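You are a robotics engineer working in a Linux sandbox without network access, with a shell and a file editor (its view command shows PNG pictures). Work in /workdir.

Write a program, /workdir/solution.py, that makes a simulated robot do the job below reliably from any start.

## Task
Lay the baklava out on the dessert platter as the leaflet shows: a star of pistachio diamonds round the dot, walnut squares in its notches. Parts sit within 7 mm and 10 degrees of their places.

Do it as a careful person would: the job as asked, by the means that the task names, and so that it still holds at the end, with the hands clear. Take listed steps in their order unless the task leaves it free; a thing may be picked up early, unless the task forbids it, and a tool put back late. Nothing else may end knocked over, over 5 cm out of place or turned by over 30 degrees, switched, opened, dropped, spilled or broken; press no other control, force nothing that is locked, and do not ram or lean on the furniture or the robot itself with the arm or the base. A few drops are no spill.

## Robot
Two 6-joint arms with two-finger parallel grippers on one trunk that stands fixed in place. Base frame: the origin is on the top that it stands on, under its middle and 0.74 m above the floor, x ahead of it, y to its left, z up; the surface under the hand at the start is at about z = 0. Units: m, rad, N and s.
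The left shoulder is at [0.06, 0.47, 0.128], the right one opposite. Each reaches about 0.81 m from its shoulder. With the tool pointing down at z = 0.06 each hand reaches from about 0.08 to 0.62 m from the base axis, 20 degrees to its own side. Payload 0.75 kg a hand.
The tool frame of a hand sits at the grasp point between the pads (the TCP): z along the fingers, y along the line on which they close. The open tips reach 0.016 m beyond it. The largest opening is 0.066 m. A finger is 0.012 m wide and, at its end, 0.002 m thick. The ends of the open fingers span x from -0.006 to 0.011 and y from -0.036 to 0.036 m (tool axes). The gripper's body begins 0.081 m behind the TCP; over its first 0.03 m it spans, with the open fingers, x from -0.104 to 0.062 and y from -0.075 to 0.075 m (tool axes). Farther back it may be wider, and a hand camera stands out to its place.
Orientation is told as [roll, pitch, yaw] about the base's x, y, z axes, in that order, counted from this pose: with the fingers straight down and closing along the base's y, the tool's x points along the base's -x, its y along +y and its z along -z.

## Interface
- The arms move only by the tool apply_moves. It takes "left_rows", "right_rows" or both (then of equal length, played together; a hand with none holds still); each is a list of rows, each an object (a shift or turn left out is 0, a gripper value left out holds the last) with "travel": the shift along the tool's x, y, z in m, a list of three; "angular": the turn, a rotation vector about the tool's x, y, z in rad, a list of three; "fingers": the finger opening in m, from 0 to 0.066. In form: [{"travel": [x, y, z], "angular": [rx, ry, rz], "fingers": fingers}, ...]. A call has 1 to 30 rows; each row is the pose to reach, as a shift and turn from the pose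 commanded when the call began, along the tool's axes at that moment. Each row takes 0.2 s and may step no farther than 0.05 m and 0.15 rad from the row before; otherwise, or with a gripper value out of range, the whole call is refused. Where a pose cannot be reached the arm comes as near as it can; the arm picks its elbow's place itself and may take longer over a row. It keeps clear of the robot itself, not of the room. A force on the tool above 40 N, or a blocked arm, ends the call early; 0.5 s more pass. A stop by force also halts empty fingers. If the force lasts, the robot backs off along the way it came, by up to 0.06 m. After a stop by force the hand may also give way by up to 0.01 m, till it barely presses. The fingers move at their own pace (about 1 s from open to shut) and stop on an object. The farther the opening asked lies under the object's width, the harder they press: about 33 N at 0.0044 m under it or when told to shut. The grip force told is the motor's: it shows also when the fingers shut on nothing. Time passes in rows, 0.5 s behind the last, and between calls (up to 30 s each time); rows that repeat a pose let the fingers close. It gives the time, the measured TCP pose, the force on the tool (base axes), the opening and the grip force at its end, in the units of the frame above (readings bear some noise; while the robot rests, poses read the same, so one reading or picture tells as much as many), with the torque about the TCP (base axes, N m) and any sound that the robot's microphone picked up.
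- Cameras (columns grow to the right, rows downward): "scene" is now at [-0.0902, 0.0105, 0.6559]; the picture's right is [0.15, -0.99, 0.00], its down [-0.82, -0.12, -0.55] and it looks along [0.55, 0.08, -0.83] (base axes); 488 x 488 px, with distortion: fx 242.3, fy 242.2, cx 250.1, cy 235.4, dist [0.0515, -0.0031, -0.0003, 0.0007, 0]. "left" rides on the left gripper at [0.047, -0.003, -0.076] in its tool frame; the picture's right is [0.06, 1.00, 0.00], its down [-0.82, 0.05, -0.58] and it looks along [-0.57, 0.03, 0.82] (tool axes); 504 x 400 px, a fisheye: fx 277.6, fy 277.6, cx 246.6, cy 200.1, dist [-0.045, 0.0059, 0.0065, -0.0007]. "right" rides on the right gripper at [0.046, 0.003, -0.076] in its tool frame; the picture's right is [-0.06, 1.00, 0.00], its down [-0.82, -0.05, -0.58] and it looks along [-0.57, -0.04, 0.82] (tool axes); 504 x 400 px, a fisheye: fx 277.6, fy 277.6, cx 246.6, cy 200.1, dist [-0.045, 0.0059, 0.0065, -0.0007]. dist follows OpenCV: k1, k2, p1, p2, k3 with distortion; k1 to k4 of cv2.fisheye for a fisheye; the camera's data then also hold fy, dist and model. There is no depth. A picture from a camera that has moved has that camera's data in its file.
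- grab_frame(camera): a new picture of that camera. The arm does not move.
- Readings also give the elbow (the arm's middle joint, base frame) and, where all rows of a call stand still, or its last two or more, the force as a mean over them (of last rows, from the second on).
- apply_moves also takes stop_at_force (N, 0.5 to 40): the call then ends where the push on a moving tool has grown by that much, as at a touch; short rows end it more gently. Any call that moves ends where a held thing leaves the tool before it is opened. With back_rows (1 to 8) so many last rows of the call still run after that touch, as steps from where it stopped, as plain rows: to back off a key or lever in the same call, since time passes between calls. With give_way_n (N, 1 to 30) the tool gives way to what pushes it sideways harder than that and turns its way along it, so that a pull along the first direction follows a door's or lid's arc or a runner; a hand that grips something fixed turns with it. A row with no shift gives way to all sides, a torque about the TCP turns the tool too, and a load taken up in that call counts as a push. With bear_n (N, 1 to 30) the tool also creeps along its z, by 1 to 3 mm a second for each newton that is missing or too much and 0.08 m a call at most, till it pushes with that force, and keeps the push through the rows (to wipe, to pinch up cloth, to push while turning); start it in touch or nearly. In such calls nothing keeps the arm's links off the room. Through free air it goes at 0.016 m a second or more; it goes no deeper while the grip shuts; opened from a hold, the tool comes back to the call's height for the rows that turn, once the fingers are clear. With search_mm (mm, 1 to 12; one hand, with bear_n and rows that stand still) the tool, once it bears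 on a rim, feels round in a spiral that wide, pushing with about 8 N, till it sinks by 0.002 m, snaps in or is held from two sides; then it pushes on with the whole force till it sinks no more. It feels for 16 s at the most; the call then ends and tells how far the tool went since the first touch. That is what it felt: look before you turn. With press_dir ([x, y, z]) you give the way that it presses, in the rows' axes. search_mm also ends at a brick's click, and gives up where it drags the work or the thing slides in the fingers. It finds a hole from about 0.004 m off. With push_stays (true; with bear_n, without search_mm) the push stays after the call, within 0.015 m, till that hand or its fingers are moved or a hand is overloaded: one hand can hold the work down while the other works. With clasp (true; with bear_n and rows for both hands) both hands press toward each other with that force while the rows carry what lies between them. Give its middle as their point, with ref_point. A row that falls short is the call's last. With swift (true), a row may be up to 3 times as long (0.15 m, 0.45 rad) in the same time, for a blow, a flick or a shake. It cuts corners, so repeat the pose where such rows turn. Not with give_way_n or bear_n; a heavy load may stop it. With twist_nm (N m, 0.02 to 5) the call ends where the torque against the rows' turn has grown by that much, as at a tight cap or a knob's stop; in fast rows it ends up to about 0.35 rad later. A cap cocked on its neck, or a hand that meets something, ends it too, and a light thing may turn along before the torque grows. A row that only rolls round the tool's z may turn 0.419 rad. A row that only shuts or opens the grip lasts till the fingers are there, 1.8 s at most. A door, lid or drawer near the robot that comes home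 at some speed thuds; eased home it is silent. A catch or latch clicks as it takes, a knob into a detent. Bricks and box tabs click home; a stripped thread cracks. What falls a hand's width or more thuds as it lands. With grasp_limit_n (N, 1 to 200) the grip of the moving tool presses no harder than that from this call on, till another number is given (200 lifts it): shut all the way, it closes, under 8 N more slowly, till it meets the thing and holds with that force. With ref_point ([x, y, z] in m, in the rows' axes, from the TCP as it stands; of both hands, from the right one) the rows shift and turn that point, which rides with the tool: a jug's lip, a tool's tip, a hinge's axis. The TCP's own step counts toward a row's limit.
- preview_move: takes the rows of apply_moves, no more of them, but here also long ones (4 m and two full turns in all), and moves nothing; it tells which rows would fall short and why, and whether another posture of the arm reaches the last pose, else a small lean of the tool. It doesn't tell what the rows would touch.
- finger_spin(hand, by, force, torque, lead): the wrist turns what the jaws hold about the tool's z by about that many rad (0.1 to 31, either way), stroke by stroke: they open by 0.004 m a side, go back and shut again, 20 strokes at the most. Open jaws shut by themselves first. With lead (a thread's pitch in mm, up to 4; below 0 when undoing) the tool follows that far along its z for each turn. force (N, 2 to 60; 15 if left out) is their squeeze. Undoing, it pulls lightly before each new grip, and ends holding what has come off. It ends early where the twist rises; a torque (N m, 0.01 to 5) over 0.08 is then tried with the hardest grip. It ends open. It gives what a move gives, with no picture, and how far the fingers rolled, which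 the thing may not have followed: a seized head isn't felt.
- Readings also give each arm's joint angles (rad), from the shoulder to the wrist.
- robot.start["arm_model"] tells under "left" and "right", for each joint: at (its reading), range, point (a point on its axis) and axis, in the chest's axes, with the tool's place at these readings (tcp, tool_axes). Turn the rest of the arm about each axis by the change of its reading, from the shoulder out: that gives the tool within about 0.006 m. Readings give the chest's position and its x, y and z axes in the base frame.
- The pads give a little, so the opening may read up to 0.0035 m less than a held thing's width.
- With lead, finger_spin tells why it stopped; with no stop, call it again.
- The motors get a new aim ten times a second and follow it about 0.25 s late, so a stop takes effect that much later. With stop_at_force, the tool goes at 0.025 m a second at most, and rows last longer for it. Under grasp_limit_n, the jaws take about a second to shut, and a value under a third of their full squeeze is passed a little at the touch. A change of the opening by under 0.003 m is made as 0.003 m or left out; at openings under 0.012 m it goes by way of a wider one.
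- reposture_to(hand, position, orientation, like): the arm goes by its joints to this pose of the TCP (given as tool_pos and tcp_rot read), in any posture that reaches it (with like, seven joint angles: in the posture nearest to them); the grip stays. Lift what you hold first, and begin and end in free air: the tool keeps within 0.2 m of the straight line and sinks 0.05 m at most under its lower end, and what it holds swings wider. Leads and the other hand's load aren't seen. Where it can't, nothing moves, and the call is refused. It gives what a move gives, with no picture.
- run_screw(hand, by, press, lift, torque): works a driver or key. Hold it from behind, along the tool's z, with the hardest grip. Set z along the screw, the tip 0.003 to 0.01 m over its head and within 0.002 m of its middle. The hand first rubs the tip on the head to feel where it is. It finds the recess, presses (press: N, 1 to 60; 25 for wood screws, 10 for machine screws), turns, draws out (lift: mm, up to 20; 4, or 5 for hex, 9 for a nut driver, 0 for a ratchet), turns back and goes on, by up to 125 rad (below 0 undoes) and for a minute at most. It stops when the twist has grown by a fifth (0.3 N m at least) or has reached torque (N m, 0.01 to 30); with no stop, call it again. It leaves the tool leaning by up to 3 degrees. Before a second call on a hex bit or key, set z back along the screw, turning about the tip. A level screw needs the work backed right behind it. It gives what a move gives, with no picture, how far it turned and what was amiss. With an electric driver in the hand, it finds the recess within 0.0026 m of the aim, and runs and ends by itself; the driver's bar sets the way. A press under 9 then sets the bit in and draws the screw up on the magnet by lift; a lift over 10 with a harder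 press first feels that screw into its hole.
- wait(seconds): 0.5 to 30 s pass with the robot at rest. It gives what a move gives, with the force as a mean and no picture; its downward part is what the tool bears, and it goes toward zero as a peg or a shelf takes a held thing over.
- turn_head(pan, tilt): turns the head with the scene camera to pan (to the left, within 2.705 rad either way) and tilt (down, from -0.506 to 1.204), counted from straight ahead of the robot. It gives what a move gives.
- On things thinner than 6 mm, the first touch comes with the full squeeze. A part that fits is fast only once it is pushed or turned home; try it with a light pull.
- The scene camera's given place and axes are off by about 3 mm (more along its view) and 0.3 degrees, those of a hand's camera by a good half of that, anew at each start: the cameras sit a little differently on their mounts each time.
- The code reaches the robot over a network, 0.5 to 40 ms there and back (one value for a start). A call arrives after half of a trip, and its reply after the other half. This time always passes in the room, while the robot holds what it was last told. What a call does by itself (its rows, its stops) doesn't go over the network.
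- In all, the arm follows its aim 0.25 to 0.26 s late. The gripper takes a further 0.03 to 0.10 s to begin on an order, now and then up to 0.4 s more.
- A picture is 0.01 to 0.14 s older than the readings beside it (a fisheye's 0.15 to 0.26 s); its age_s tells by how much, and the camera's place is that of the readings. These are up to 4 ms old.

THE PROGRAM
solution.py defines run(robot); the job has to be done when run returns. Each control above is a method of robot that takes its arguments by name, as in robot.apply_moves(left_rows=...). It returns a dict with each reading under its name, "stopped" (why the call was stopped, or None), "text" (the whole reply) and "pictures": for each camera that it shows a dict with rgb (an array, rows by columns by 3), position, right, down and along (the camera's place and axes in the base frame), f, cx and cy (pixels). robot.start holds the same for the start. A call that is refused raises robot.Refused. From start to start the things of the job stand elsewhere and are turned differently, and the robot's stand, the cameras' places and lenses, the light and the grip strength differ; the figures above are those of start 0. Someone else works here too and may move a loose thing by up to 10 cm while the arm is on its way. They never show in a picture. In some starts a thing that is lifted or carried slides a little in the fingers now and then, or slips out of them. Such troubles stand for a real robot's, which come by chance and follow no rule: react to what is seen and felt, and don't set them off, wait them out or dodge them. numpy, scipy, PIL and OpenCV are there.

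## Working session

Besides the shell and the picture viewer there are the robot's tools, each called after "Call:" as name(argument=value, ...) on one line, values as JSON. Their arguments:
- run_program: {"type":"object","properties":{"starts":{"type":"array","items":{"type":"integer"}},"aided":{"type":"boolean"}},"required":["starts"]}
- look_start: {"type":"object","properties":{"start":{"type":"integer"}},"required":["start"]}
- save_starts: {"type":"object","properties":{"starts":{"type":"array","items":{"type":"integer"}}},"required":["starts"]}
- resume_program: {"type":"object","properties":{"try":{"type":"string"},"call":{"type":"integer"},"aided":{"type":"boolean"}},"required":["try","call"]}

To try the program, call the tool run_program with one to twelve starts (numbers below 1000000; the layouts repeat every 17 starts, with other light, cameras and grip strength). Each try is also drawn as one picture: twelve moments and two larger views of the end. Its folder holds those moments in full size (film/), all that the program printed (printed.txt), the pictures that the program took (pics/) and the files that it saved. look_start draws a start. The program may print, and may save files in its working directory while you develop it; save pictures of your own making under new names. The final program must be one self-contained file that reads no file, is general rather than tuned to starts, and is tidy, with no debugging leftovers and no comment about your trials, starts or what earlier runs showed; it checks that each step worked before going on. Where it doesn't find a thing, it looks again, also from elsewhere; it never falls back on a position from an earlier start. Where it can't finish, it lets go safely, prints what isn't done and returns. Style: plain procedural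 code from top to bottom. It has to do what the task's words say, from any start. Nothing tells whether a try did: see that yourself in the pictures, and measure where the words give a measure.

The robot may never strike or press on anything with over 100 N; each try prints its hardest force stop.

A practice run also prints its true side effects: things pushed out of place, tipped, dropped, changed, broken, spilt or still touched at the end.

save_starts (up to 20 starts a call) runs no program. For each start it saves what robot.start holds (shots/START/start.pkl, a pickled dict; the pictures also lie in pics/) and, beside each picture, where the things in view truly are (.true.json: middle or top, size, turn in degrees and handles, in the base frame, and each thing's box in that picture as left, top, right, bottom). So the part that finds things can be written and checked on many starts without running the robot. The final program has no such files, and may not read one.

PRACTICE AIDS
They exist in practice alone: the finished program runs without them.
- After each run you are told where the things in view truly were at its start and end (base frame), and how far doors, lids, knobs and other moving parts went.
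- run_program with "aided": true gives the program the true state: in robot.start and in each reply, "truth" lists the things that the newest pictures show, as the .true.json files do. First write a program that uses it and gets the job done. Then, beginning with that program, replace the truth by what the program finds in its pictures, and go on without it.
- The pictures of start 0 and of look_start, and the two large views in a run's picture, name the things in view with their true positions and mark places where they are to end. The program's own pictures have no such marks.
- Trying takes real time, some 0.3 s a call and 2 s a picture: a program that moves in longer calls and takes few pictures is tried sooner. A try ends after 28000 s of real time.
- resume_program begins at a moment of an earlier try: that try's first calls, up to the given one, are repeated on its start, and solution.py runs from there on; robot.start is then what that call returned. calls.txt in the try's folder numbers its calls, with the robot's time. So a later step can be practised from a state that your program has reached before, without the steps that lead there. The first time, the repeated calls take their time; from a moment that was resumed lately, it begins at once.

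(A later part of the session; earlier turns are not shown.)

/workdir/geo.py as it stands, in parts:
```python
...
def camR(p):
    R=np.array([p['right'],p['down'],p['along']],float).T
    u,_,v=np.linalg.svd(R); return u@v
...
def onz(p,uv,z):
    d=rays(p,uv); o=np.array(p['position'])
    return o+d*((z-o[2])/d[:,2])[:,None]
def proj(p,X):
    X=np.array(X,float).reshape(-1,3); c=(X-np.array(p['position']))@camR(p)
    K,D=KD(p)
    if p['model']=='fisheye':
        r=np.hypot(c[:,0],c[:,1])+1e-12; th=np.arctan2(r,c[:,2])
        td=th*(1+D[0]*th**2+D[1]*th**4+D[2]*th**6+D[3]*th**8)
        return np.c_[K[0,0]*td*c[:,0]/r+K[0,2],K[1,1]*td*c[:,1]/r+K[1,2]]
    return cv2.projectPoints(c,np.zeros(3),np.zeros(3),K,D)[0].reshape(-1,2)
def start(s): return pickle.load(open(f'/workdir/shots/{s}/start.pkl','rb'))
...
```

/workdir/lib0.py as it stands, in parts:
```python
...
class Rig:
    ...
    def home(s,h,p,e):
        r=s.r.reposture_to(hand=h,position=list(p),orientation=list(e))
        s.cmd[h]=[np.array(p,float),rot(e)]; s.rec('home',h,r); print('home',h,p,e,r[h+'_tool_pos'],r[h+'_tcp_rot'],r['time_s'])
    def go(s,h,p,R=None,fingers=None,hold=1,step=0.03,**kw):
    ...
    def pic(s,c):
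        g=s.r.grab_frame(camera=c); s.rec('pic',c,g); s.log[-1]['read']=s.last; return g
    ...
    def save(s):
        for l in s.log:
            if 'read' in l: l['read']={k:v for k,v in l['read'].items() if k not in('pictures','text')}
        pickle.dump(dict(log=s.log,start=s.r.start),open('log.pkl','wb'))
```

```bash
cd /workdir; ls runs; cat runs/*_start15/printed.txt | head -62
```

```text
002_start1
003_start4
004_start15
004_start9
home right [0.3, -0.35, 0.2] [0, 0, 0] [0.2997, -0.3482, 0.1958] [-0.011, 0.012, 0.003] 1.5
home left [0.3, 0.35, 0.2] [0, 0, 0] [0.3003, 0.3481, 0.1958] [0.008, 0.014, 0.0] 3.0
left cmd [0.325 0.263 0.15 ] [0. 0. 0.] err [-4.2  6.8 -6.8] [0.016 0.018 0.   ] 0.0659 0.1 None 4.5
left cmd [0.325 0.263 0.08 ] [0. 0. 0.] err [ 0.5  1.4 -1.5] [0.005 0.004 0.002] 0.0659 0.1 None 5.8
left cmd [0.325 0.263 0.06 ] [0.  0.  1.2] err [ 0.1  1.2 -2.5] [ 0.005 -0.002  0.001] 0.0659 0.1 None 8.6
left cmd [0.325 0.263 0.06 ] [ 0.   0.  -1.2] err [-1.4  2.2 -4.2] [-0.007  0.014  0.009] 0.0659 0.1 None 13.1
left cmd [0.235 0.358 0.06 ] [ 0.   0.  -1.2] err [-0.2 -0.9 -3.9] [-0.009  0.012  0.003] 0.0659 0.1 None 14.8
left cmd [0.45  0.395 0.06 ] [ 0.   0.  -1.2] err [-7.7 -0.5 -8.7] [-0.019  0.012 -0.003] 0.0659 0.1 None 17.1
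left cmd [0.45  0.395 0.06 ] [0. 0. 0.] err [-5.4 -0.5 -6. ] [ 0.003  0.024 -0.009] 0.0659 0.0 None 20.0
left cmd [0.326 0.057 0.12 ] [ 0.   0.  -0.9] err [-0.8  6.  -9.7] [0.002 0.028 0.01 ] 0.0659 0.0 None 23.3
left cmd [0.326 0.057 0.08 ] [ 0.   0.  -0.9] err [ 1.5  1.2 -4.4] [0.    0.009 0.01 ] 0.0659 0.0 None 24.4
left cmd [0.326 0.057 0.05 ] [ 0.   0.  -0.9] err [ 0.5  2.6 -5. ] [0.    0.009 0.01 ] 0.0659 0.0 None 25.3
left cmd [0.326 0.057 0.06 ] [ 0.   0.  -2.2] err [ -0.9   5.4 -12.7] [-0.031  0.014  0.008] 0.0659 0.1 None 28.2
left cmd [0.326 0.057 0.06 ] [ 0.   0.  -1.5] err [ -0.7   5.  -12.3] [-0.014  0.03  -0.001] 0.0659 0.2 None 30.2
left cmd [0.326 0.057 0.06 ] [0. 0. 0.] err [ -1.9   5.4 -13.4] [ 0.03   0.019 -0.003] 0.0659 0.0 None 33.3
left cmd [0.326 0.057 0.06 ] [0.  0.  0.8] err [ -0.9   3.9 -13.1] [ 0.026 -0.007 -0.006] 0.0659 0.0 None 35.4
left cmd [0.326 0.057 0.06 ] [0.  0.  1.6] err [ -2.    4.1 -13.1] [ 0.017 -0.024 -0.008] 0.0659 0.2 None 37.5
left cmd [0.326 0.057 0.06 ] [ 0.   0.  -0.9] err [ -2.    4.6 -12.7] [0.003 0.031 0.01 ] 0.0659 0.0 None 42.4
wait 1 [ -1.7   4.8 -12.6]
wait 3 [ -1.7   4.5 -12.2]
left cmd [0.3272 0.0554 0.06  ] [ 0.   0.  -0.9] err [ -2.4   5.1 -10.4] [0.004 0.03  0.008] 0.0659 0.1 None 48.3
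left cmd [0.3284 0.0538 0.06  ] [ 0.   0.  -0.9] err [-2.3  4.8 -8.7] [0.004 0.025 0.008] 0.0659 0.1 None 49.2
left cmd [0.3296 0.0522 0.06  ] [ 0.   0.  -0.9] err [-2.7  4.9 -9. ] [0.004 0.025 0.008] 0.0659 0.2 None 50.1
left cmd [0.332 0.049 0.06 ] [ 0.   0.  -0.9] err [-2.8  4.8 -8.5] [0.004 0.025 0.008] 0.0659 0.1 None 51.0
left cmd [0.3344 0.0458 0.06  ] [ 0.   0.  -0.9] err [ -3.4   5.1 -10.1] [0.003 0.027 0.006] 0.0659 0.1 None 51.9
left cmd [0.3332 0.0474 0.06  ] [ 0.   0.  -0.9] err [ -2.    2.9 -10.2] [0.003 0.023 0.005] 0.0659 0.0 None 52.9
left cmd [0.332 0.049 0.06 ] [ 0.   0.  -0.9] err [ -0.9   1.5 -10.6] [0.003 0.023 0.005] 0.0659 0.1 None 53.8
left cmd [0.3308 0.0506 0.06  ] [ 0.   0.  -0.9] err [ -1.3   2.7 -14.9] [0.004 0.031 0.005] 0.0659 0.1 None 54.7
left cmd [0.3296 0.0522 0.06  ] [ 0.   0.  -0.9] err [ -1.3   2.8 -17.4] [0.005 0.036 0.005] 0.0659 0.1 None 55.6
left cmd [0.3284 0.0538 0.06  ] [ 0.   0.  -0.9] err [ -1.    2.4 -16.9] [0.005 0.036 0.005] 0.0659 0.0 None 56.5
left cmd [0.326 0.057 0.06 ] [ 0.   0.  -0.9] err [ -1.4   3.5 -17.4] [0.005 0.036 0.005] 0.0659 0.1 None 57.4
left cmd [0.3276 0.0582 0.06  ] [ 0.   0.  -0.9] err [ -3.3   3.  -18.2] [0.005 0.036 0.005] 0.0659 0.1 None 58.3
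left cmd [0.3292 0.0594 0.06  ] [ 0.   0.  -0.9] err [ -5.1   2.3 -18. ] [0.005 0.04  0.001] 0.0659 0.0 None 59.2
left cmd [0.3308 0.0606 0.06  ] [ 0.   0.  -0.9] err [ -5.1   2.  -17.9] [0.005 0.038 0.001] 0.0659 0.1 None 60.1
left cmd [0.334 0.063 0.06 ] [ 0.   0.  -0.9] err [ -5.6   1.3 -17.8] [0.005 0.038 0.001] 0.0659 0.0 None 61.1
left cmd [0.3372 0.0654 0.06  ] [ 0.   0.  -0.9] err [ -5.9   1.  -17.6] [0.004 0.038 0.001] 0.0659 0.1 None 62.0
left cmd [0.3356 0.0642 0.06  ] [ 0.   0.  -0.9] err [ -4.2   2.2 -17.5] [0.004 0.038 0.001] 0.0659 0.0 None 62.9
left cmd [0.334 0.063 0.06 ] [ 0.   0.  -0.9] err [ -2.6   3.5 -17.3] [0.004 0.038 0.001] 0.0659 0.1 None 63.8
left cmd [0.3324 0.0618 0.06  ] [ 0.   0.  -0.9] err [ -1.    4.7 -17.2] [0.004 0.038 0.001] 0.0659 0.1 None 64.7
left cmd [0.3308 0.0606 0.06  ] [ 0.   0.  -0.9] err [  0.4   5.7 -17.1] [0.004 0.038 0.003] 0.0659 0.1 None 65.6
left cmd [0.3292 0.0594 0.06  ] [ 0.   0.  -0.9] err [ -0.3   5.4 -16.9] [0.005 0.038 0.003] 0.0659 0.0 None 66.5
left cmd [0.326 0.057 0.06 ] [ 0.   0.  -0.9] err [ -0.8   5.3 -16.6] [0.005 0.038 0.003] 0.0659 0.1 None 67.5
left cmd [0.326 0.057 0.062] [ 0.   0.  -0.9] err [ -1.4   5.9 -18.4] [0.006 0.042 0.003] 0.0659 0.1 None 68.4
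left cmd [0.326 0.057 0.064] [ 0.   0.  -0.9] err [ -1.5   6.4 -19.4] [0.005 0.045 0.003] 0.0659 0.1 None 69.3
left cmd [0.326 0.057 0.066] [ 0.   0.  -0.9] err [ -1.9   6.6 -20.9] [0.005 0.048 0.003] 0.0659 0.0 None 70.2
left cmd [0.326 0.057 0.07 ] [ 0.   0.  -0.9] err [ -2.3   7.1 -21.3] [0.005 0.049 0.003] 0.0659 0.1 None 71.1
left cmd [0.326 0.057 0.074] [ 0.   0.  -0.9] err [ -2.    6.7 -22.1] [0.007 0.05  0.003] 0.0659 0.2 None 72.0
left cmd [0.326 0.057 0.072] [ 0.   0.  -0.9] err [ -1.4   5.8 -19.5] [0.005 0.046 0.003] 0.0659 0.0 None 73.0
left cmd [0.326 0.057 0.07 ] [ 0.   0.  -0.9] err [ -1.3   5.2 -17.2] [0.005 0.042 0.003] 0.0659 0.0 None 73.9
left cmd [0.326 0.057 0.068] [ 0.   0.  -0.9] err [ -0.4   4.3 -15.1] [0.005 0.037 0.003] 0.0659 0.1 None 74.8
left cmd [0.326 0.057 0.066] [ 0.   0.  -0.9] err [ -0.2   3.2 -13.2] [0.003 0.032 0.003] 0.0659 0.1 None 75.7
left cmd [0.326 0.057 0.064] [ 0.   0.  -0.9] err [  0.4   2.5 -11.4] [0.004 0.026 0.003] 0.0659 0.1 None 76.6
left cmd [0.326 0.057 0.06 ] [ 0.   0.  -0.9] err [  0.    3.3 -10.5] [0.003 0.024 0.003] 0.0659 0.0 None 77.5
left cmd [0.3  0.35 0.2 ] [0. 0. 0.] err [ 0.4 -1.6 -5.4] [ 0.01   0.014 -0.011] 0.0659 0.1 None 80.4
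right cmd [ 0.274 -0.311  0.15 ] [0. 0. 0.] err [ 0.1 -0.7  0.9] [-0.003  0.009  0.002] 0.0659 0.1 None 81.7
right cmd [ 0.274 -0.311  0.08 ] [0. 0. 0.] err [-1.6 -1.2  0.8] [-0.002  0.007  0.002] 0.0659 0.1 None 83.1
right cmd [ 0.274 -0.311  0.06 ] [ 0.   0.  -1.2] err [-1.  -0.9 -0.6] [-0.007 -0.005 -0.001] 0.0659 0.1 None 85.8
right cmd [ 0.274 -0.311  0.06 ] [0.  0.  1.2] err [-2.9 -1.9 -3.5] [ 0.009  0.014 -0.005] 0.0659 0.0 None 90.3
right cmd [ 0.208 -0.225  0.06 ] [0.  0.  1.2] err [-2.6 -8.5 -3.5] [0.005 0.021 0.001] 0.0659 0.0 None 91.8
right cmd [ 0.428 -0.237  0.06 ] [0.  0.  1.2] err [-7.5 -2.5 -6.2] [ 0.014  0.023 -0.003] 0.0659 0.0 None 94.2
right cmd [ 0.428 -0.237  0.06 ] [0. 0. 0.] err [-5.1 -1.  -6.8] [-0.014  0.017  0.01 ] 0.0659 0.1 None 96.9
right cmd [ 0.326 -0.043  0.12 ] [0.  0.  0.9] err [-1.1 -6.1 -9.5] [-0.003  0.028 -0.007] 0.0659 0.0 None 99.2
```

```bash
cd /workdir; cat > kin.py <<'EOF'
import numpy as np
from scipy.spatial.transform import Rotation as Rot
R0=np.diag([-1.,1,-1])
def rot(rpy): return Rot.from_euler('xyz',rpy).as_matrix()@R0
def rpy(R): return Rot.from_matrix(R@R0).as_euler('xyz')
J=[0,1,3,4,5,6]
class Arm:
    def __init__(s,start,h):
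        m=start['arm_model'][h]; c=np.array(start['chest position'])
        s.at=np.array(m['at'])[J]; s.pt=np.array(m['point'])[J]+c
        s.ax=np.array(m['axis'])[J]; s.ax/=np.linalg.norm(s.ax,axis=1)[:,None]
        s.tcp=np.array(m['tcp'])+c; u,_,v=np.linalg.svd(np.array(m['tool_axes']).T); s.R=u@v
    def fk(s,q,full=False):
        R=np.eye(3); t=np.zeros(3); P=[];A=[]
        for i in range(6):
            P.append(R@s.pt[i]+t); A.append(R@s.ax[i])
            Ri=Rot.from_rotvec(s.ax[i]*(q[i]-s.at[i])).as_matrix()
            t=t+R@(s.pt[i]-Ri@s.pt[i]); R=R@Ri
        p=R@s.tcp+t
        if full: return p,R@s.R,np.array(P),np.array(A)
        return p,R@s.R
    def ik(s,p,R,q):
        q=np.array(q,float)
        for _ in range(30):
            p1,R1,P,A=s.fk(q,True)
            e=np.r_[p-p1,Rot.from_matrix(R@R1.T).as_rotvec()]
            if np.abs(e).max()<1e-7: break
            Jm=np.r_[np.cross(A,p1-P).T,A.T]
            q+=np.linalg.solve(Jm,e)
        return q
EOF
python3 -c "
from kin import *
import pickle
np.set_printoptions(linewidth=200,suppress=True)
D=pickle.load(open('runs/004_start15/log.pkl','rb'))
arms={h:Arm(D['start'],h) for h in ('left','right')}
prev={}
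for l in D['log']:
    h=l['hand']
    if l['kind']=='pic' or h!='left': continue
    r=l['r']; q=np.array(r[h+'_joint angles'])[J]; a=arms[h]
    qm=a.ik(np.array(r[h+'_tool_pos']),rot(r[h+'_tcp_rot']),q)
    qc=a.ik(*l['cmd'][h],q)
    d=qc-prev.get(h,qc); prev[h]=qc
    print(qc.round(2),'dq',(d*1000).round(0).astype(int),'err',((qm-qc)*1000).round(0).astype(int),'fkerr',((qm-q)*1000).round(0).astype(int), r[h+'_mean force'] if h+'_mean force' in r else '')
"

```

```text
[ 0.46 -0.29  1.97  0.    1.46  0.46] dq [0 0 0 0 0 0] err [ 6 16  0 -1  0  6] fkerr [-1  0 -1  0  0  0] 
[ 0.66 -0.04  1.88  0.    1.3   0.66] dq [ 200  253  -90    0 -163  200] err [-7 -2 26 -2  0 -7] fkerr [-1  1  1  1  1 -1] 
[0.66 0.05 2.03 0.   1.07 0.66] dq [   0   88  145    0 -233    0] err [-3  5  0 -2  2 -1] fkerr [0 0 0 1 2 0] 
[0.66 0.08 2.06 0.   1.   1.86] dq [   0   35   33    0  -68 1200] err [-3  6  2 -1 -3 -1] fkerr [ 0 -1  2  0 -1 -1] 
[ 0.66  0.08  2.06 -0.    1.   -0.54] dq [    0     0     0    -1     1 -2399] err [-2 10  4 -1  2  8] fkerr [ 0 -1  1 -2  0 -1] 
[ 0.57 -0.32  2.5  -0.    0.96 -0.63] dq [ -94 -403  441    0  -38  -94] err [ 4 22 -3  0 -4  7] fkerr [-1 -1  1  2  0  1] 
[ 0.19  0.26  1.81 -0.    1.07 -1.01] dq [-379  577 -688    0  111 -379] err [ 5  6 25  0 -8  2] fkerr [ 0  0  0  1  0 -1] 
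[0.19 0.26 1.81 0.   1.07 0.19] dq [   0    0    0    1    0 1199] err [ 3  9 10  2  5 -7] fkerr [-1  0 -1  2  0 -1] 
[1.   0.49 1.23 0.   1.42 0.1 ] dq [ 809  237 -587    0  350  -91] err [-6  6 22  1 -1  4] fkerr [ 0  1  0  1  1 -1] 
[1.   0.52 1.31 0.   1.31 0.1 ] dq [   0   30   85    0 -116    0] err [-4 10 -2  1  1  5] fkerr [-1  0  1  1 -1  0] 
[1.   0.56 1.36 0.   1.23 0.1 ] dq [  0  32  49   0 -82   0] err [-4  6  8  1 -5  6] fkerr [0 0 1 1 0 0] 
[ 1.    0.54  1.35 -0.    1.25 -1.2 ] dq [    0   -12   -15    -1    26 -1299] err [-4 21  9 -2  4  5] fkerr [ 0  0  1 -1 -1  0] 
[ 1.    0.54  1.35 -0.    1.25 -0.5 ] dq [  0   0   0   0   1 700] err [-3 21  7 -2  5 -3] fkerr [ 0  1  1  0  1 -1] 
[1.   0.54 1.35 0.   1.25 1.  ] dq [   0    0    0    1    0 1499] err [-3 21 11 -1  3 -6] fkerr [-1  0  1 -2 -1  2] 
[1.   0.54 1.35 0.   1.25 1.8 ] dq [  0   0   0   0  -1 800] err [-2 21 10 -1 -4 -8] fkerr [-1  0  2  0 -1  1] 
[1.   0.54 1.35 0.   1.25 2.6 ] dq [  0   0   0   0  -1 800] err [ -2  20  12   2  -2 -10] fkerr [ 0 -1  2 -1 -2  0] 
[1.   0.54 1.35 0.   1.25 0.1 ] dq [    0     1    -1     0     2 -2500] err [-2 19 12  0  0  8] fkerr [ 0 -1  3  0 -2  0] 
[1.   0.54 1.35 0.   1.25 0.1 ] dq [0 0 0 0 0 0] err [-3 19 12  0  0  7] fkerr [-1 -1  3  0 -2  0] [-0.53, 0.58, -1.02]
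[1.   0.54 1.35 0.   1.25 0.1 ] dq [0 0 0 0 0 0] err [-2 20  9 -1  2  6] fkerr [ 0  0  1 -1  0 -1] [-0.27, 0.46, -0.91]
[1.   0.55 1.33 0.   1.26 0.1 ] dq [  0   7 -12   0   5   0] err [-1 14 13 -1  3  7] fkerr [ 0  1  0 -1  1 -1] 
[1.   0.56 1.32 0.   1.26 0.1 ] dq [  0   7 -12   0   5   0] err [-1  9 15 -1  1  8] fkerr [ 0  0 -1 -1  0  0] 
[1.   0.57 1.31 0.   1.27 0.1 ] dq [  0   7 -12   0   5   0] err [ 0  8 17 -1  0  8] fkerr [ 1  1  1 -1  1  0] 
[1.   0.58 1.29 0.   1.28 0.1 ] dq [ -1  14 -24   0  10  -1] err [ 0  8 16 -1  1  8] fkerr [ 0  1  0 -1  0  0] 
[1.   0.59 1.26 0.   1.29 0.1 ] dq [ -1  14 -25   0  11  -1] err [ 0  9 20  0 -2  6] fkerr [ 0  2 -2  0  2 -1] 
[1.   0.59 1.27 0.   1.28 0.1 ] dq [ 0 -7 12  0 -5  0] err [ 0 15  9 -1 -1  6] fkerr [ 0  1  1 -1 -1  1] 
[1.   0.58 1.29 0.   1.28 0.1 ] dq [ 0 -7 12  0 -5  0] err [ 0 22 -1 -1  3  5] fkerr [ 0 -1  1 -1  0  1] 
[1.   0.57 1.3  0.   1.27 0.1 ] dq [ 0 -7 12  0 -5  0] err [ 0 28  3 -1  0  5] fkerr [ 0  0  1 -1  1  0] 
[1.   0.57 1.31 0.   1.27 0.1 ] dq [ 0 -7 12  0 -5  0] err [ 0 35  1 -1  1  5] fkerr [ 0  0  1 -1 -2  1] 
[1.   0.56 1.32 0.   1.26 0.1 ] dq [ 0 -7 12  0 -5  0] err [ 0 36 -3 -1  3  5] fkerr [ 1 -1  3  1 -1  1] 
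[1.   0.54 1.35 0.   1.25 0.1 ] dq [  1 -14  24   0 -10   1] err [-1 33  5 -1 -1  4] fkerr [ 1 -1  3  1 -1  1] 
[0.99 0.54 1.35 0.   1.25 0.09] dq [-4  0  1  0  0 -4] err [ 3 32 10 -1 -5  8] fkerr [ 0 -2  3  1 -2  1] 
[0.99 0.54 1.35 0.   1.25 0.09] dq [-4  0  1  0  0 -4] err [ 7 33  7 -1  0  8] fkerr [ 0  0  0  1  2 -1] 
[0.99 0.54 1.35 0.   1.25 0.09] dq [-4  0  1  0  0 -4] err [ 7 32  8 -1 -2  8] fkerr [ 1 -1  1  1 -1  0] 
[0.98 0.54 1.35 0.   1.25 0.08] dq [-8 -1  1  0 -1 -8] err [ 9 33  6 -2 -1 10] fkerr [ 1 -1  1  0  0  1] 
[ 0.97  0.54  1.35 -0.    1.25  0.07] dq [-8 -1  1  0  0 -8] err [ 9 33  6 -1  0 10] fkerr [ 0 -1  1  1  0  0] 
[ 0.97  0.54  1.35 -0.    1.25  0.07] dq [ 4  0 -1  0  0  4] err [ 5 33  6 -1  0  6] fkerr [0 1 1 1 0 0] 
[0.98 0.54 1.35 0.   1.25 0.08] dq [ 4  0 -1  0  0  4] err [ 1 32  6 -1  0  2] fkerr [ 0  0  1  1  0 -1] 
[0.98 0.54 1.35 0.   1.25 0.08] dq [ 4  0 -1  0  0  4] err [-3 31  7 -1  0 -2] fkerr [ 0  0  1  1  1 -1] 
[0.99 0.54 1.35 0.   1.25 0.09] dq [ 4  0 -1  0  0  4] err [-7 31  7 -1  0 -4] fkerr [1 0 1 1 1 0] 
[0.99 0.54 1.35 0.   1.25 0.09] dq [ 4  0 -1  0  0  4] err [-5 30  8 -2  0 -1] fkerr [0 0 0 0 2 1] 
[1.   0.54 1.35 0.   1.25 0.1 ] dq [ 8  1 -2  0  1  8] err [-4 29  8 -1  1 -1] fkerr [ 0  0  0  1  1 -1] 
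[1.   0.54 1.34 0.   1.26 0.1 ] dq [ 0 -2 -3  0  5  0] err [-3 31 11 -2  0  0] fkerr [ 0 -1  0  0  1  0] 
[1.   0.54 1.34 0.   1.26 0.1 ] dq [ 0 -2 -3  0  5  0] err [-4 32 13 -1  0 -1] fkerr [-1  1  1  1  0 -1] 
[1.   0.54 1.34 0.   1.27 0.1 ] dq [ 0 -2 -3  0  5  0] err [-4 35 14  0 -1 -1] fkerr [ 0  1  1  2 -1 -1] 
[1.   0.53 1.33 0.   1.28 0.1 ] dq [ 0 -4 -7  0 11  0] err [-4 33 18  0 -2 -1] fkerr [ 0  0  1  2 -1 -1] 
[1.   0.53 1.32 0.   1.29 0.1 ] dq [ 0 -4 -7  0 11  0] err [-3 36 16 -2 -2  0] fkerr [ 0 -1  1  0 -1  0] 
[1.   0.53 1.33 0.   1.29 0.1 ] dq [ 0  2  3  0 -6  0] err [-4 34 10 -1  2 -1] fkerr [ 0  1  1  2  1 -1] 
[1.   0.53 1.33 0.   1.28 0.1 ] dq [ 0  2  3  0 -5  0] err [-3 31  8 -1  4  0] fkerr [ 0 -1  2  1 -1  0] 
[1.   0.54 1.33 0.   1.27 0.1 ] dq [ 0  2  3  0 -5  0] err [-4 29  3 -1  5  0] fkerr [0 0 0 1 1 0] 
[1.   0.54 1.34 0.   1.27 0.1 ] dq [ 0  2  3  0 -5  0] err [-3 27  0  0  5  0] fkerr [ 0  0  0  2  2 -1] 
[1.   0.54 1.34 0.   1.26 0.1 ] dq [ 0  2  3  0 -5  0] err [-3 24 -2 -1  4  1] fkerr [1 1 0 1 0 0] 
[1.   0.54 1.35 0.   1.25 0.1 ] dq [  0   4   6   0 -11   0] err [-3 19  4 -1  1  0] fkerr [-2  0  2  1 -1 -1] 
[ 0.46 -0.29  1.97  0.    1.46  0.46] dq [-535 -838  629    0  210  365] err [ 7 17  3 -3 -3 -4] fkerr [-1 -1  1  1  1 -1] 
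```

```bash
cd /workdir; python3 -c "
import pickle,cv2,numpy as np
D=pickle.load(open('runs/004_start15/log.pkl','rb'))
P=[l['r']['pictures'][l['hand']] for l in D['log'] if l['kind']=='pic']
print(len(P))
ims=[P[i]['rgb'][:,:,::-1] for i in [1,2,3,4,8,10,12,25,26]]
cv2.imwrite('v/a.png',np.vstack([np.hstack(ims[3*j:3*j+3]) for j in range(3)]))
"
```

```text
47
```

View /workdir/v/a.png

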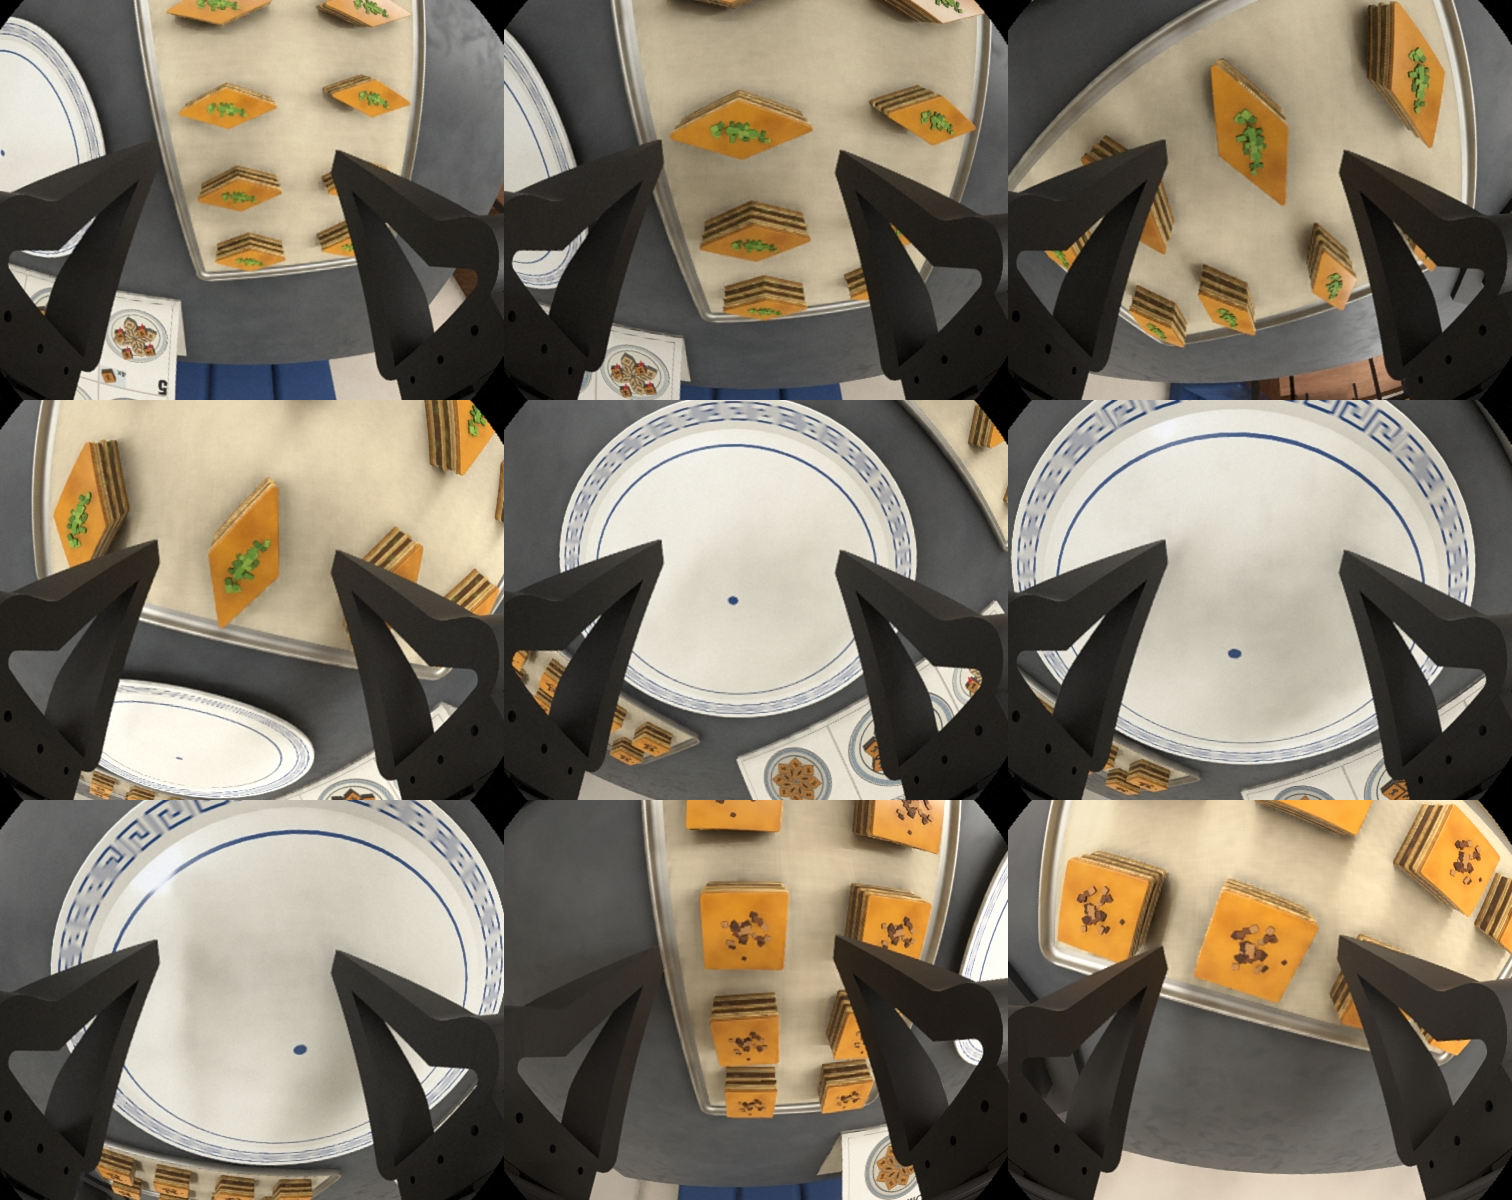

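```bash
cd /workdir; cat > ringfit.py <<'EOF'
from geo import *
from scipy.optimize import least_squares
from scipy.ndimage import map_coordinates
np.set_printoptions(linewidth=200,suppress=True)
def moved(p,x):
    q=dict(p); R=Rot.from_rotvec(x[3:]).as_matrix()@camR(p)
    q['position']=np.array(p['position'])+x[:3]; q['right'],q['down'],q['along']=R.T; return q
def ringpts(p):
    im=p['rgb'].astype('f4'); r=im[...,0]; b=im[...,2]
    bg=cv2.morphologyEx(r,cv2.MORPH_CLOSE,np.ones((13,13),'u1'))
    dark=(bg-r)/(bg+1); 
    ok=(bg>120)&(b>r+3)
    return dark*(bg>120)
def fit(p,c,rr=0.115,zf=0.006,show=None):
    dk=ringpts(p); x=np.zeros(6)
    a=np.linspace(0,2*np.pi,180,endpoint=False); u=np.c_[np.cos(a),np.sin(a),0*a]
    C=np.array([c[0],c[1],zf])
    # dot
    g=np.arange(-25,25.1,0.5)/1000; X=C+np.stack(np.broadcast_arrays(g[:,None],g[None,:],0),-1)
    m=proj(p,X); v=map_coordinates(dk,m.T[::-1],order=1).reshape(len(g),-1); v=cv2.GaussianBlur(v,(0,0),3)
    i=np.argmax(v)
    if v.max()<0.3: return None
    d=m[i]; yy,xx=np.mgrid[:dk.shape[0],:dk.shape[1]]; w=dk*(np.hypot(xx-d[0],yy-d[1])<11); w=np.maximum(w-0.15,0); dot=np.array([(w*xx).sum(),(w*yy).sum()])/w.sum()
    x[:3]=C-onz(p,[dot],zf)[0]
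    for win in (0.012,0.008,0.004,0.003):
        q=moved(p,x); s=np.linspace(-win,win,61)
        X=C+u[:,None]*(rr+s)[None,:,None]; m=proj(q,X).reshape(180,61,2)
        v=map_coordinates(dk,[m[...,1],m[...,0]],order=1)
        j=v.argmax(1); ok=(v.max(1)>0.2)&(j>3)&(j<57)
        w=np.maximum(v-0.5*v.max(1)[:,None],0)*(abs(s[None]-s[j][:,None])<0.002)+1e-9
        uv=(m*w[...,None]).sum(1)/w.sum(1)[:,None]; uv=uv[ok]
        def res(x):
            q=moved(p,x); P=onz(q,uv,zf); dist=np.linalg.norm(P-q['position'],axis=1)
            return np.r_[(np.linalg.norm(P-C,axis=1)-rr)*277*(q['position'][2]/dist**2),3*(proj(q,C)[0]-dot),x[5]*1000]
        o=least_squares(res,x,loss='cauchy',f_scale=0.5 if win<0.005 else 1.5,x_scale=[.01]*3+[.05]*3); x=o.x
    return x,ok.sum(),np.median(abs(o.fun))
if __name__=='__main__':
    from kin import rot,J
    for run in ('004_start15','004_start9'):
        D=pickle.load(open(f'runs/{run}/log.pkl','rb'))
        for i,l in enumerate(D['log']):
            h=l['hand']
            if l['kind']!='pic' or h=='scene': continue
            p=l['r']['pictures'][h]; pl=[t for t in l['r']['truth'] if 'platter' in t['name']]
            if not pl or np.linalg.norm(p['position'][:2]-pl[0]['centre'][:2])>0.2: continue
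            f=fit(p,pl[0]['centre'])
            if f is None: print(i,'none'); continue
            x=f[0]; tcp=np.array(l['read'][h+'_tool_pos']); dt=x[:3]+Rot.from_rotvec(x[3:]).apply(tcp-p['position'])-(tcp-p['position'])
            print(i,h,tcp,np.round(l['read'][h+'_tcp_rot'],2),'cam',(x[:3]*1000).round(1),np.degrees(x[3:]).round(2),'tcp',(dt*1000).round(1),f[1],round(f[2],2))
EOF
python3 ringfit.py
```

```text
18 left [0.3252 0.063  0.1103] [ 0.    0.03 -0.89] cam [ 2.3  5.1 -1.8] [0.77 0.34 0.  ] tcp [ 1.8  6.1 -2.4] 136 0.06
20 left [0.3275 0.0582 0.0756] [ 0.    0.01 -0.89] cam [ 2.5  4.2 -1.8] [ 0.76  0.38 -0.  ] tcp [ 2.   5.2 -2.4] 132 0.06
22 left [0.3265 0.0596 0.045 ] [ 0.    0.01 -0.89] cam [ 2.4  4.6 -1.7] [ 0.75  0.38 -0.  ] tcp [ 1.9  5.6 -2.3] 125 0.07
24 none
26 left [0.3253 0.062  0.0477] [-0.01  0.03 -1.5 ] cam [ 3.   4.8 -2.5] [ 0.62  0.45 -0.  ] tcp [ 2.4  5.6 -3. ] 129 0.07
28 none
30 left [0.3251 0.0609 0.0469] [ 0.03 -0.01  0.79] cam [ 2.3  2.7 -3.2] [0.97 0.45 0.  ] tcp [ 1.7  4.  -2.8] 53 0.04
32 none
34 left [0.324  0.0616 0.0473] [ 0.    0.03 -0.89] cam [ 2.4  4.4 -2.4] [0.71 0.34 0.  ] tcp [ 1.9  5.4 -3. ] 124 0.07
37 left [0.3243 0.0615 0.0478] [ 0.    0.03 -0.89] cam [ 2.6  4.3 -2.3] [ 0.73  0.38 -0.  ] tcp [ 2.1  5.3 -2.9] 124 0.07
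43 left [0.331  0.0509 0.0499] [ 0.    0.03 -0.89] cam [-16.6   0.3  -2.2] [ 0.76  0.41 -0.  ] tcp [-17.1   1.3  -2.8] 120 0.07
50 none
56 none
63 none
69 none
76 none
93 right [ 0.3249 -0.0491  0.1105] [-0.    0.03  0.89] cam [-3.7  6.  -5.8] [ 0.97 -1.35 -0.  ] tcp [-1.9  7.3 -4.5] 115 0.07
95 right [ 0.3268 -0.0451  0.076 ] [-0.    0.01  0.9 ] cam [-3.2  5.8 -5.1] [ 0.9  -1.26 -0.  ] tcp [-1.5  7.  -3.8] 106 0.08
97 right [ 0.3255 -0.0466  0.0462] [0.   0.01 0.9 ] cam [-3.3  4.8 -5.4] [ 1.03 -1.34  0.  ] tcp [-1.5  6.2 -4. ] 104 0.05
99 none
101 right [ 0.3239 -0.0488  0.0472] [0.02 0.03 1.51] cam [-3.5  4.5 -5.2] [ 0.96 -1.35 -0.  ] tcp [-1.7  5.8 -4.4] 102 0.09
103 right [ 0.3241 -0.0482  0.0478] [-0.03  0.02  0.  ] cam [-1.9  6.4 -5. ] [ 1.15 -1.29  0.  ] tcp [-0.1  7.9 -4. ] 75 0.06
105 none
107 none
109 right [ 0.3251 -0.0475  0.0486] [-0.    0.03  0.89] cam [-3.1  5.1 -5.9] [ 1.09 -1.36  0.  ] tcp [-1.3  6.6 -4.5] 104 0.06
112 right [ 0.3248 -0.0474  0.0485] [-0.    0.03  0.89] cam [-3.3  5.2 -5.9] [ 1.01 -1.39 -0.  ] tcp [-1.4  6.6 -4.5] 103 0.06
118 none
125 right [ 0.3253 -0.046   0.0423] [-0.01  0.04  0.89] cam [-3.8  5.2 -5.7] [ 0.99 -1.45  0.  ] tcp [-1.8  6.5 -4.4] 101 0.08
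131 right [ 0.3134 -0.0399  0.0433] [-0.01  0.04  0.9 ] cam [-3.3  5.2 -5.6] [ 0.88 -1.29 -0.  ] tcp [-1.6  6.4 -4.4] 104 0.09
138 right [ 0.3223 -0.0446  0.0433] [-0.    0.03  0.9 ] cam [-3.   5.6 -5.4] [ 0.87 -1.29 -0.  ] tcp [-1.3  6.7 -4.2] 100 0.1
144 right [ 0.3204 -0.0482  0.0516] [-0.01  0.05  0.9 ] cam [-3.2  5.5 -5.8] [ 0.87 -1.34 -0.  ] tcp [-1.4  6.7 -4.6] 106 0.07
151 right [ 0.3235 -0.0437  0.0506] [-0.    0.02  0.9 ] cam [-3.2  5.6 -5.5] [ 0.89 -1.29 -0.  ] tcp [-1.5  6.8 -4.2] 102 0.08
18 left [0.2528 0.0435 0.1109] [ 0.01  0.03 -0.9 ] cam [-3.1 -0.5 -1. ] [-2.69  2.42 -0.  ] tcp [-6.3 -4.1 -0.5] 137 0.06
20 left [0.2542 0.0406 0.0765] [ 0.    0.01 -0.9 ] cam [-2.3 -0.8 -0.5] [-2.64  2.37  0.  ] tcp [-5.5 -4.3 -0.1] 132 0.07
22 left [0.2542 0.0408 0.0479] [ 0.    0.01 -0.9 ] cam [-2.  -0.5 -0.7] [-2.49  2.3  -0.  ] tcp [-5.1 -3.8 -0.3] 125 0.07
24 none
26 left [0.2527 0.0448 0.0461] [-0.01  0.03 -1.51] cam [-2.3 -0.1 -2.7] [-2.72  2.29  0.  ] tcp [-5.4 -3.7 -0.6] 130 0.07
28 left [0.2523 0.0447 0.0465] [ 0.03  0.01 -0.  ] cam [-0.4 -0.3  1.9] [-2.48  2.46  0.  ] tcp [-3.7 -3.6 -0.1] 132 0.06
30 left [0.2524 0.0448 0.0469] [ 0.03 -0.01  0.79] cam [-0.2  0.7  2.5] [-2.53  2.58 -0.  ] tcp [-3.6 -2.7 -0.3] 61 0.05
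32 left [0.2525 0.0442 0.0472] [ 0.01 -0.03  1.59] cam [-0.4  1.2  1.6] [-2.55  2.64 -0.  ] tcp [-3.8 -2.1 -0.1] 56 0.05
34 left [0.2528 0.0443 0.0477] [ 0.01  0.03 -0.9 ] cam [-1.6 -0.6 -0.8] [-2.54  2.32  0.  ] tcp [-4.7 -4.  -0.5] 125 0.06
37 left [0.2531 0.0443 0.0477] [ 0.01  0.03 -0.9 ] cam [-1.6 -0.6 -0.9] [-2.57  2.3   0.  ] tcp [-4.7 -4.1 -0.5] 124 0.07
43 left [0.2595 0.0333 0.0511] [ 0.01  0.02 -0.9 ] cam [-2.2  0.  -1.3] [-2.58  2.34 -0.  ] tcp [-5.4 -3.5 -0.9] 129 0.07
50 left [0.2548 0.0435 0.0444] [ 0.01  0.03 -0.9 ] cam [-1.6 -0.7 -1.1] [-2.59  2.28  0.  ] tcp [-4.7 -4.2 -0.7] 125 0.08
56 left [0.2634 0.0509 0.0446] [ 0.01  0.03 -0.9 ] cam [-1.4 -0.8 -0.9] [-2.63  2.22  0.  ] tcp [-4.4 -4.4 -0.4] 126 0.06
63 left [0.2536 0.0461 0.0452] [ 0.01  0.03 -0.9 ] cam [-1.5 -0.7 -0.9] [-2.59  2.29  0.  ] tcp [-4.6 -4.2 -0.5] 124 0.08
69 left [0.2531 0.0471 0.0528] [ 0.01  0.04 -0.9 ] cam [-1.8 -0.4 -0.8] [-2.57  2.31  0.  ] tcp [-5.  -3.9 -0.5] 127 0.07
76 left [0.2548 0.0426 0.0517] [ 0.    0.02 -0.9 ] cam [-1.8 -0.8 -0.3] [-2.57  2.3   0.  ] tcp [-4.8 -4.2  0.2] 125 0.07
93 right [ 0.2544 -0.0654  0.1125] [-0.01  0.02  0.89] cam [ 1.2 -1.  -3.2] [-2.56 -2.04 -0.  ] tcp [ 3.9 -4.5 -3.4] 118 0.08
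95 right [ 0.2554 -0.0618  0.076 ] [-0.    0.01  0.89] cam [ 1.2 -0.9 -2.3] [-2.59 -1.93  0.  ] tcp [ 3.8 -4.3 -2.6] 102 0.07
97 right [ 0.2549 -0.0618  0.0462] [-0.    0.01  0.9 ] cam [ 0.4 -1.1 -2.7] [-2.49 -1.94  0.  ] tcp [ 3.  -4.4 -3. ] 113 0.09
99 none
101 right [ 0.2536 -0.066   0.0473] [0.01 0.04 1.5 ] cam [ 1.4 -1.3 -1.3] [-2.68 -1.91  0.  ] tcp [ 4. -5. -3.] 111 0.1
103 none
105 right [ 0.2536 -0.0647  0.0478] [-0.03 -0.01 -0.79] cam [ 1.6  2.1 -6.4] [-2.47 -2.09 -0.  ] tcp [ 4.3 -1.1 -3.6] 62 0.08
107 none
109 right [ 0.2532 -0.063   0.0495] [-0.    0.03  0.9 ] cam [ 0.6 -0.7 -3.2] [-2.52 -1.98  0.  ] tcp [ 3.3 -4.1 -3.5] 104 0.07
112 right [ 0.253  -0.0631  0.0494] [-0.    0.03  0.9 ] cam [ 0.4 -0.6 -3.1] [-2.55 -1.95  0.  ] tcp [ 3.  -4.  -3.4] 105 0.08
118 right [ 0.2586 -0.0523  0.051 ] [-0.    0.02  0.9 ] cam [ 0.6 -0.9 -3.2] [-2.44 -2.01  0.  ] tcp [ 3.3 -4.1 -3.4] 118 0.06
125 right [ 0.2535 -0.0629  0.0451] [-0.    0.04  0.9 ] cam [ 0.6 -1.  -3.4] [-2.45 -1.98  0.  ] tcp [ 3.3 -4.4 -3.6] 113 0.09
131 right [ 0.243  -0.058   0.0456] [-0.    0.04  0.9 ] cam [ 0.6 -0.7 -3. ] [-2.55 -1.97  0.  ] tcp [ 3.3 -4.1 -3.2] 108 0.09
138 right [ 0.2516 -0.0626  0.0456] [-0.    0.04  0.9 ] cam [ 0.2 -0.6 -3.2] [-2.51 -1.94  0.  ] tcp [ 2.8 -4.  -3.5] 107 0.08
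144 right [ 0.2507 -0.0649  0.0555] [-0.01  0.04  0.9 ] cam [ 0.2 -0.7 -3.3] [-2.54 -1.98  0.  ] tcp [ 2.9 -4.2 -3.5] 105 0.07
151 right [ 0.2524 -0.0619  0.0523] [-0.    0.02  0.9 ] cam [ 0.4 -0.8 -3. ] [-2.55 -1.95  0.  ] tcp [ 3.  -4.2 -3.3] 104 0.08
```

```bash
cd /workdir; python3 -c "
import pickle,cv2,numpy as np
rows=[]
for run in ('004_start15','004_start9'):
    D=pickle.load(open(f'runs/{run}/log.pkl','rb'))
    P=[l['r']['pictures'][l['hand']] for l in D['log'] if l['kind']=='pic']
    rows.append(np.hstack([cv2.resize(P[i]['rgb'][40:240,160:360,::-1],None,fx=2.5,fy=2.5,interpolation=cv2.INTER_CUBIC) for i in [2,4,26]]))
    if run=='004_start15':
        im=P[25]['rgb']; print(im[70:100,250]); 
cv2.imwrite('v/a.png',np.vstack(rows))
"
```

```text
[[183 166 136]
 [185 167 137]
 [184 166 138]
 [178 161 133]
 [175 158 131]
 [172 156 129]
 [171 155 129]
 [168 153 126]
 [163 149 122]
 [163 147 120]
 [162 143 111]
 [157 132  94]
 [156 128  85]
 [155 126  85]
 [126  97  59]
 [136 104  63]
 [173 139  91]
 [153 119  65]
 [178 143  87]
 [212 175 117]
 [222 178 115]
 [209 156  86]
 [209 146  66]
 [222 151  60]
 [218 143  45]
 [216 140  41]
 [214 139  39]
 [212 137  38]
 [211 136  39]
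 [210 134  38]]
```

View /workdir/v/a.png

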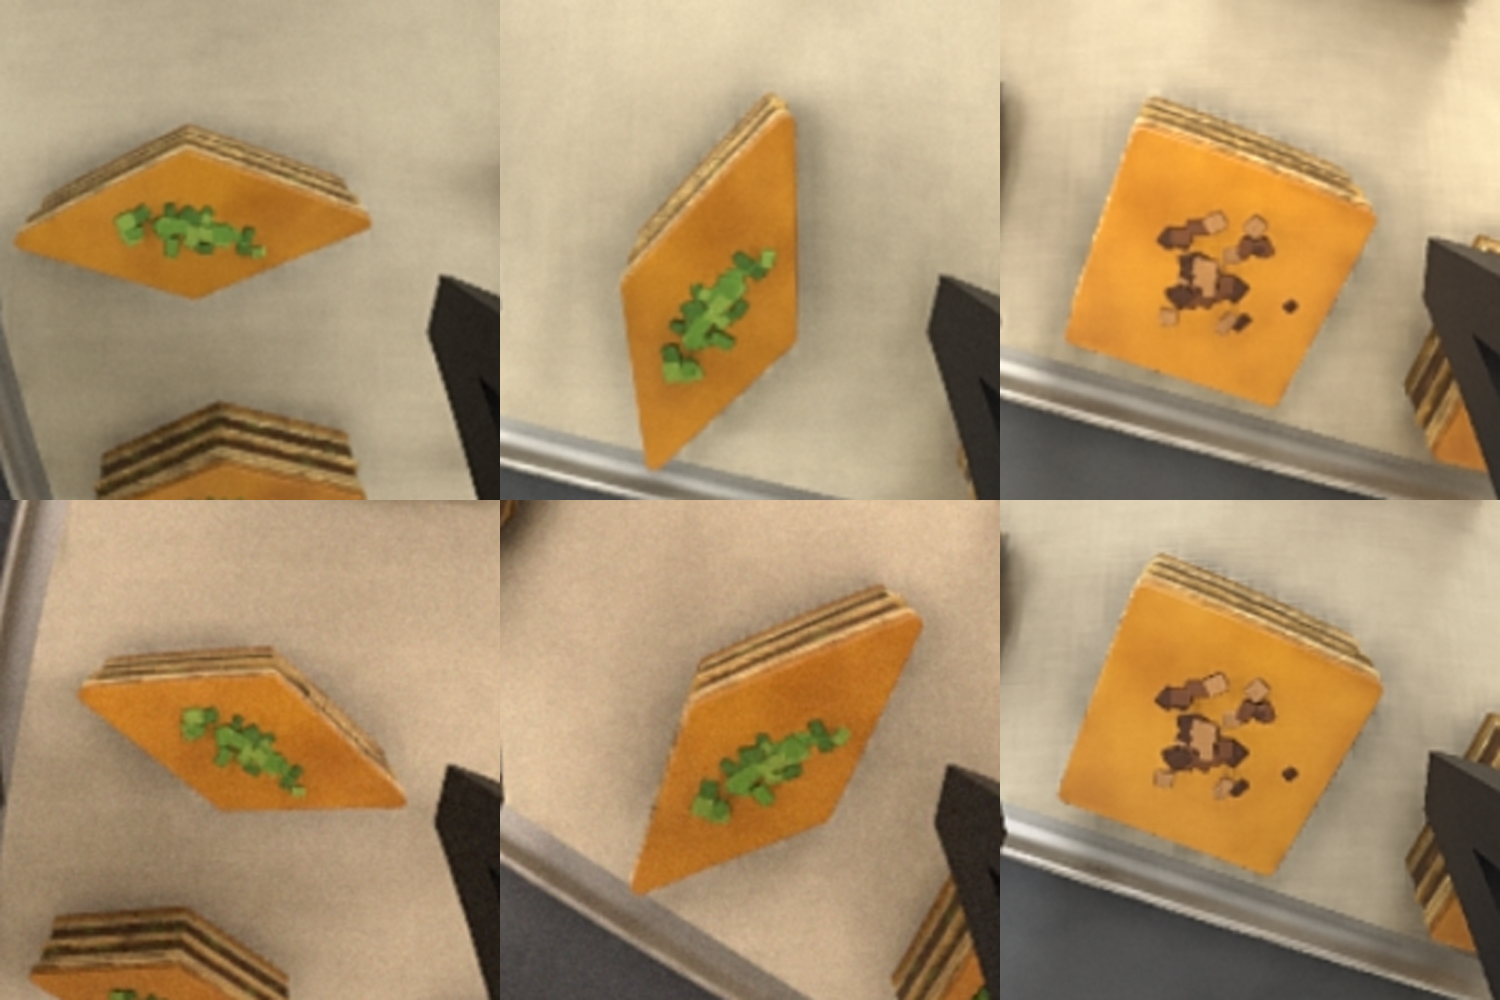

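```bash
cd /workdir; cat lib0.py > solution.py; cat >> solution.py <<'EOF'
def run(robot):
    g=Rig(robot); T=robot.start['truth']
    pl=np.array(T[0]['centre'])
    g.home('right',[0.3,-0.35,0.2],[0,0,0]); g.home('left',[0.3,0.35,0.2],[0,0,0])
    def tr(r,name,near):
        c=[t for t in r['truth'] if name in t['name']]
        if not c: return None
        t=min(c,key=lambda t:np.linalg.norm(np.array(t['centre'][:2])-near[:2])); print('   ',t); return t
    def reach(h,p,R=None,n=2):
        p=np.array(p,float)
        r=g.go(h,p,R)
        for _ in range(n):
            r=g.go(h,g.cmd[h][0]+(p-r[h+'_tool_pos'])*0.9)
        return r
    # fingers as the other hand sees them
    g.go('left',[0.29,0.06,0.07],rot([0,0,-np.pi/2]),fingers=0.03)
    Rr=Rot.from_euler('z',np.pi/2).as_matrix()@rot([0,-0.75,0])
    g.go('right',[0.29,-0.15,0.15],Rr)
    g.go('right',[0.29,-0.01,0.07],Rr)
    g.pic('right'); g.pic('left')
    g.go('right',[0.29,0.01,0.06],Rr)
    g.pic('right')
    g.go('left',[0.29,0.06,0.07],rot([0,0,-np.pi/2]),fingers=0.0,hold=6)
    g.pic('right'); g.pic('left')
    g.go('right',[0.29,-0.04,0.07],Rr)
    g.go('left',[0.29,0.06,0.07],rot([0,0,0]))
    g.pic('right')
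    g.go('right',[0.29,-0.15,0.15],Rr)
    g.go('right',[0.3,-0.35,0.2],rot([0,0,0]))
    g.go('left',[0.29,0.06,0.15],fingers=0.066)
    for h,name,sg in (('left','pist',1),('right','wal',-1)):
        t=[t for t in T if name in t['name']][3]; c=np.array(t['centre'])
        yaw=np.radians(t['yaw']+90)+(np.radians(-67.5) if sg>0 else 0)
        reach(h,[c[0],c[1],0.07],rot([0,0,yaw]),1); tr(g.pic(h),name,c)
        off=g.cmd[h][0]-np.array([c[0],c[1],0.07])
        r=g.go(h,np.array([c[0],c[1],0.05])+off)
        r=g.go(h,g.cmd[h][0]+np.array([c[0],c[1],0.036])-r[h+'_tool_pos'])
        tr(g.pic(h),name,c)
        r=g.go(h,g.cmd[h][0],fingers=0.0,hold=0,grasp_limit_n=3); print(r['text'])
        tr(g.pic(h),name,c)
        r=g.go(h,g.cmd[h][0],hold=4); 
        r=g.go(h,g.cmd[h][0]+[0,0,0.07]); tr(g.pic(h),name,c)
        tgt=np.array([pl[0]-0.02,pl[1]+0.045*sg,0.07])
        g.go(h,tgt+[0,0,0.04],rot([0,0,-0.9*sg])); r=g.go(h,tgt); tr(g.pic(h),name,tgt)
        r=g.go(h,g.cmd[h][0]+[0,0,0.046-r[h+'_tool_pos'][2]]); tr(g.pic(h),name,tgt)
        for i in range(5):
            r=g.go(h,g.cmd[h][0]+[0,0,-0.002],hold=2); print(r[h+'_mean force']); tr(g.pic(h),name,tgt)
        r=g.go(h,g.cmd[h][0],fingers=r[h+'_width']+0.004,hold=0);  tr(g.pic(h),name,tgt)
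        r=g.go(h,g.cmd[h][0]+[0,0,0.04]);  tr(g.pic(h),name,tgt)
        r=g.go(h,g.cmd[h][0],fingers=0.066,hold=0); g.pic(h)
        for d,y in (([0,0,0.05],-0.9),([0.04,0,0.0],-0.9),([0,-0.04*sg,0],-0.3),([-0.04,0.04*sg,-0.04],-1.5)):
            g.go(h,g.cmd[h][0]+d,rot([0,0,y*sg])); g.pic(h)
        g.go(h,[0.3,0.35*sg,0.2],rot([0,0,0]))
    g.pic('scene')
    g.save()
EOF
```

```text
(no output)
```

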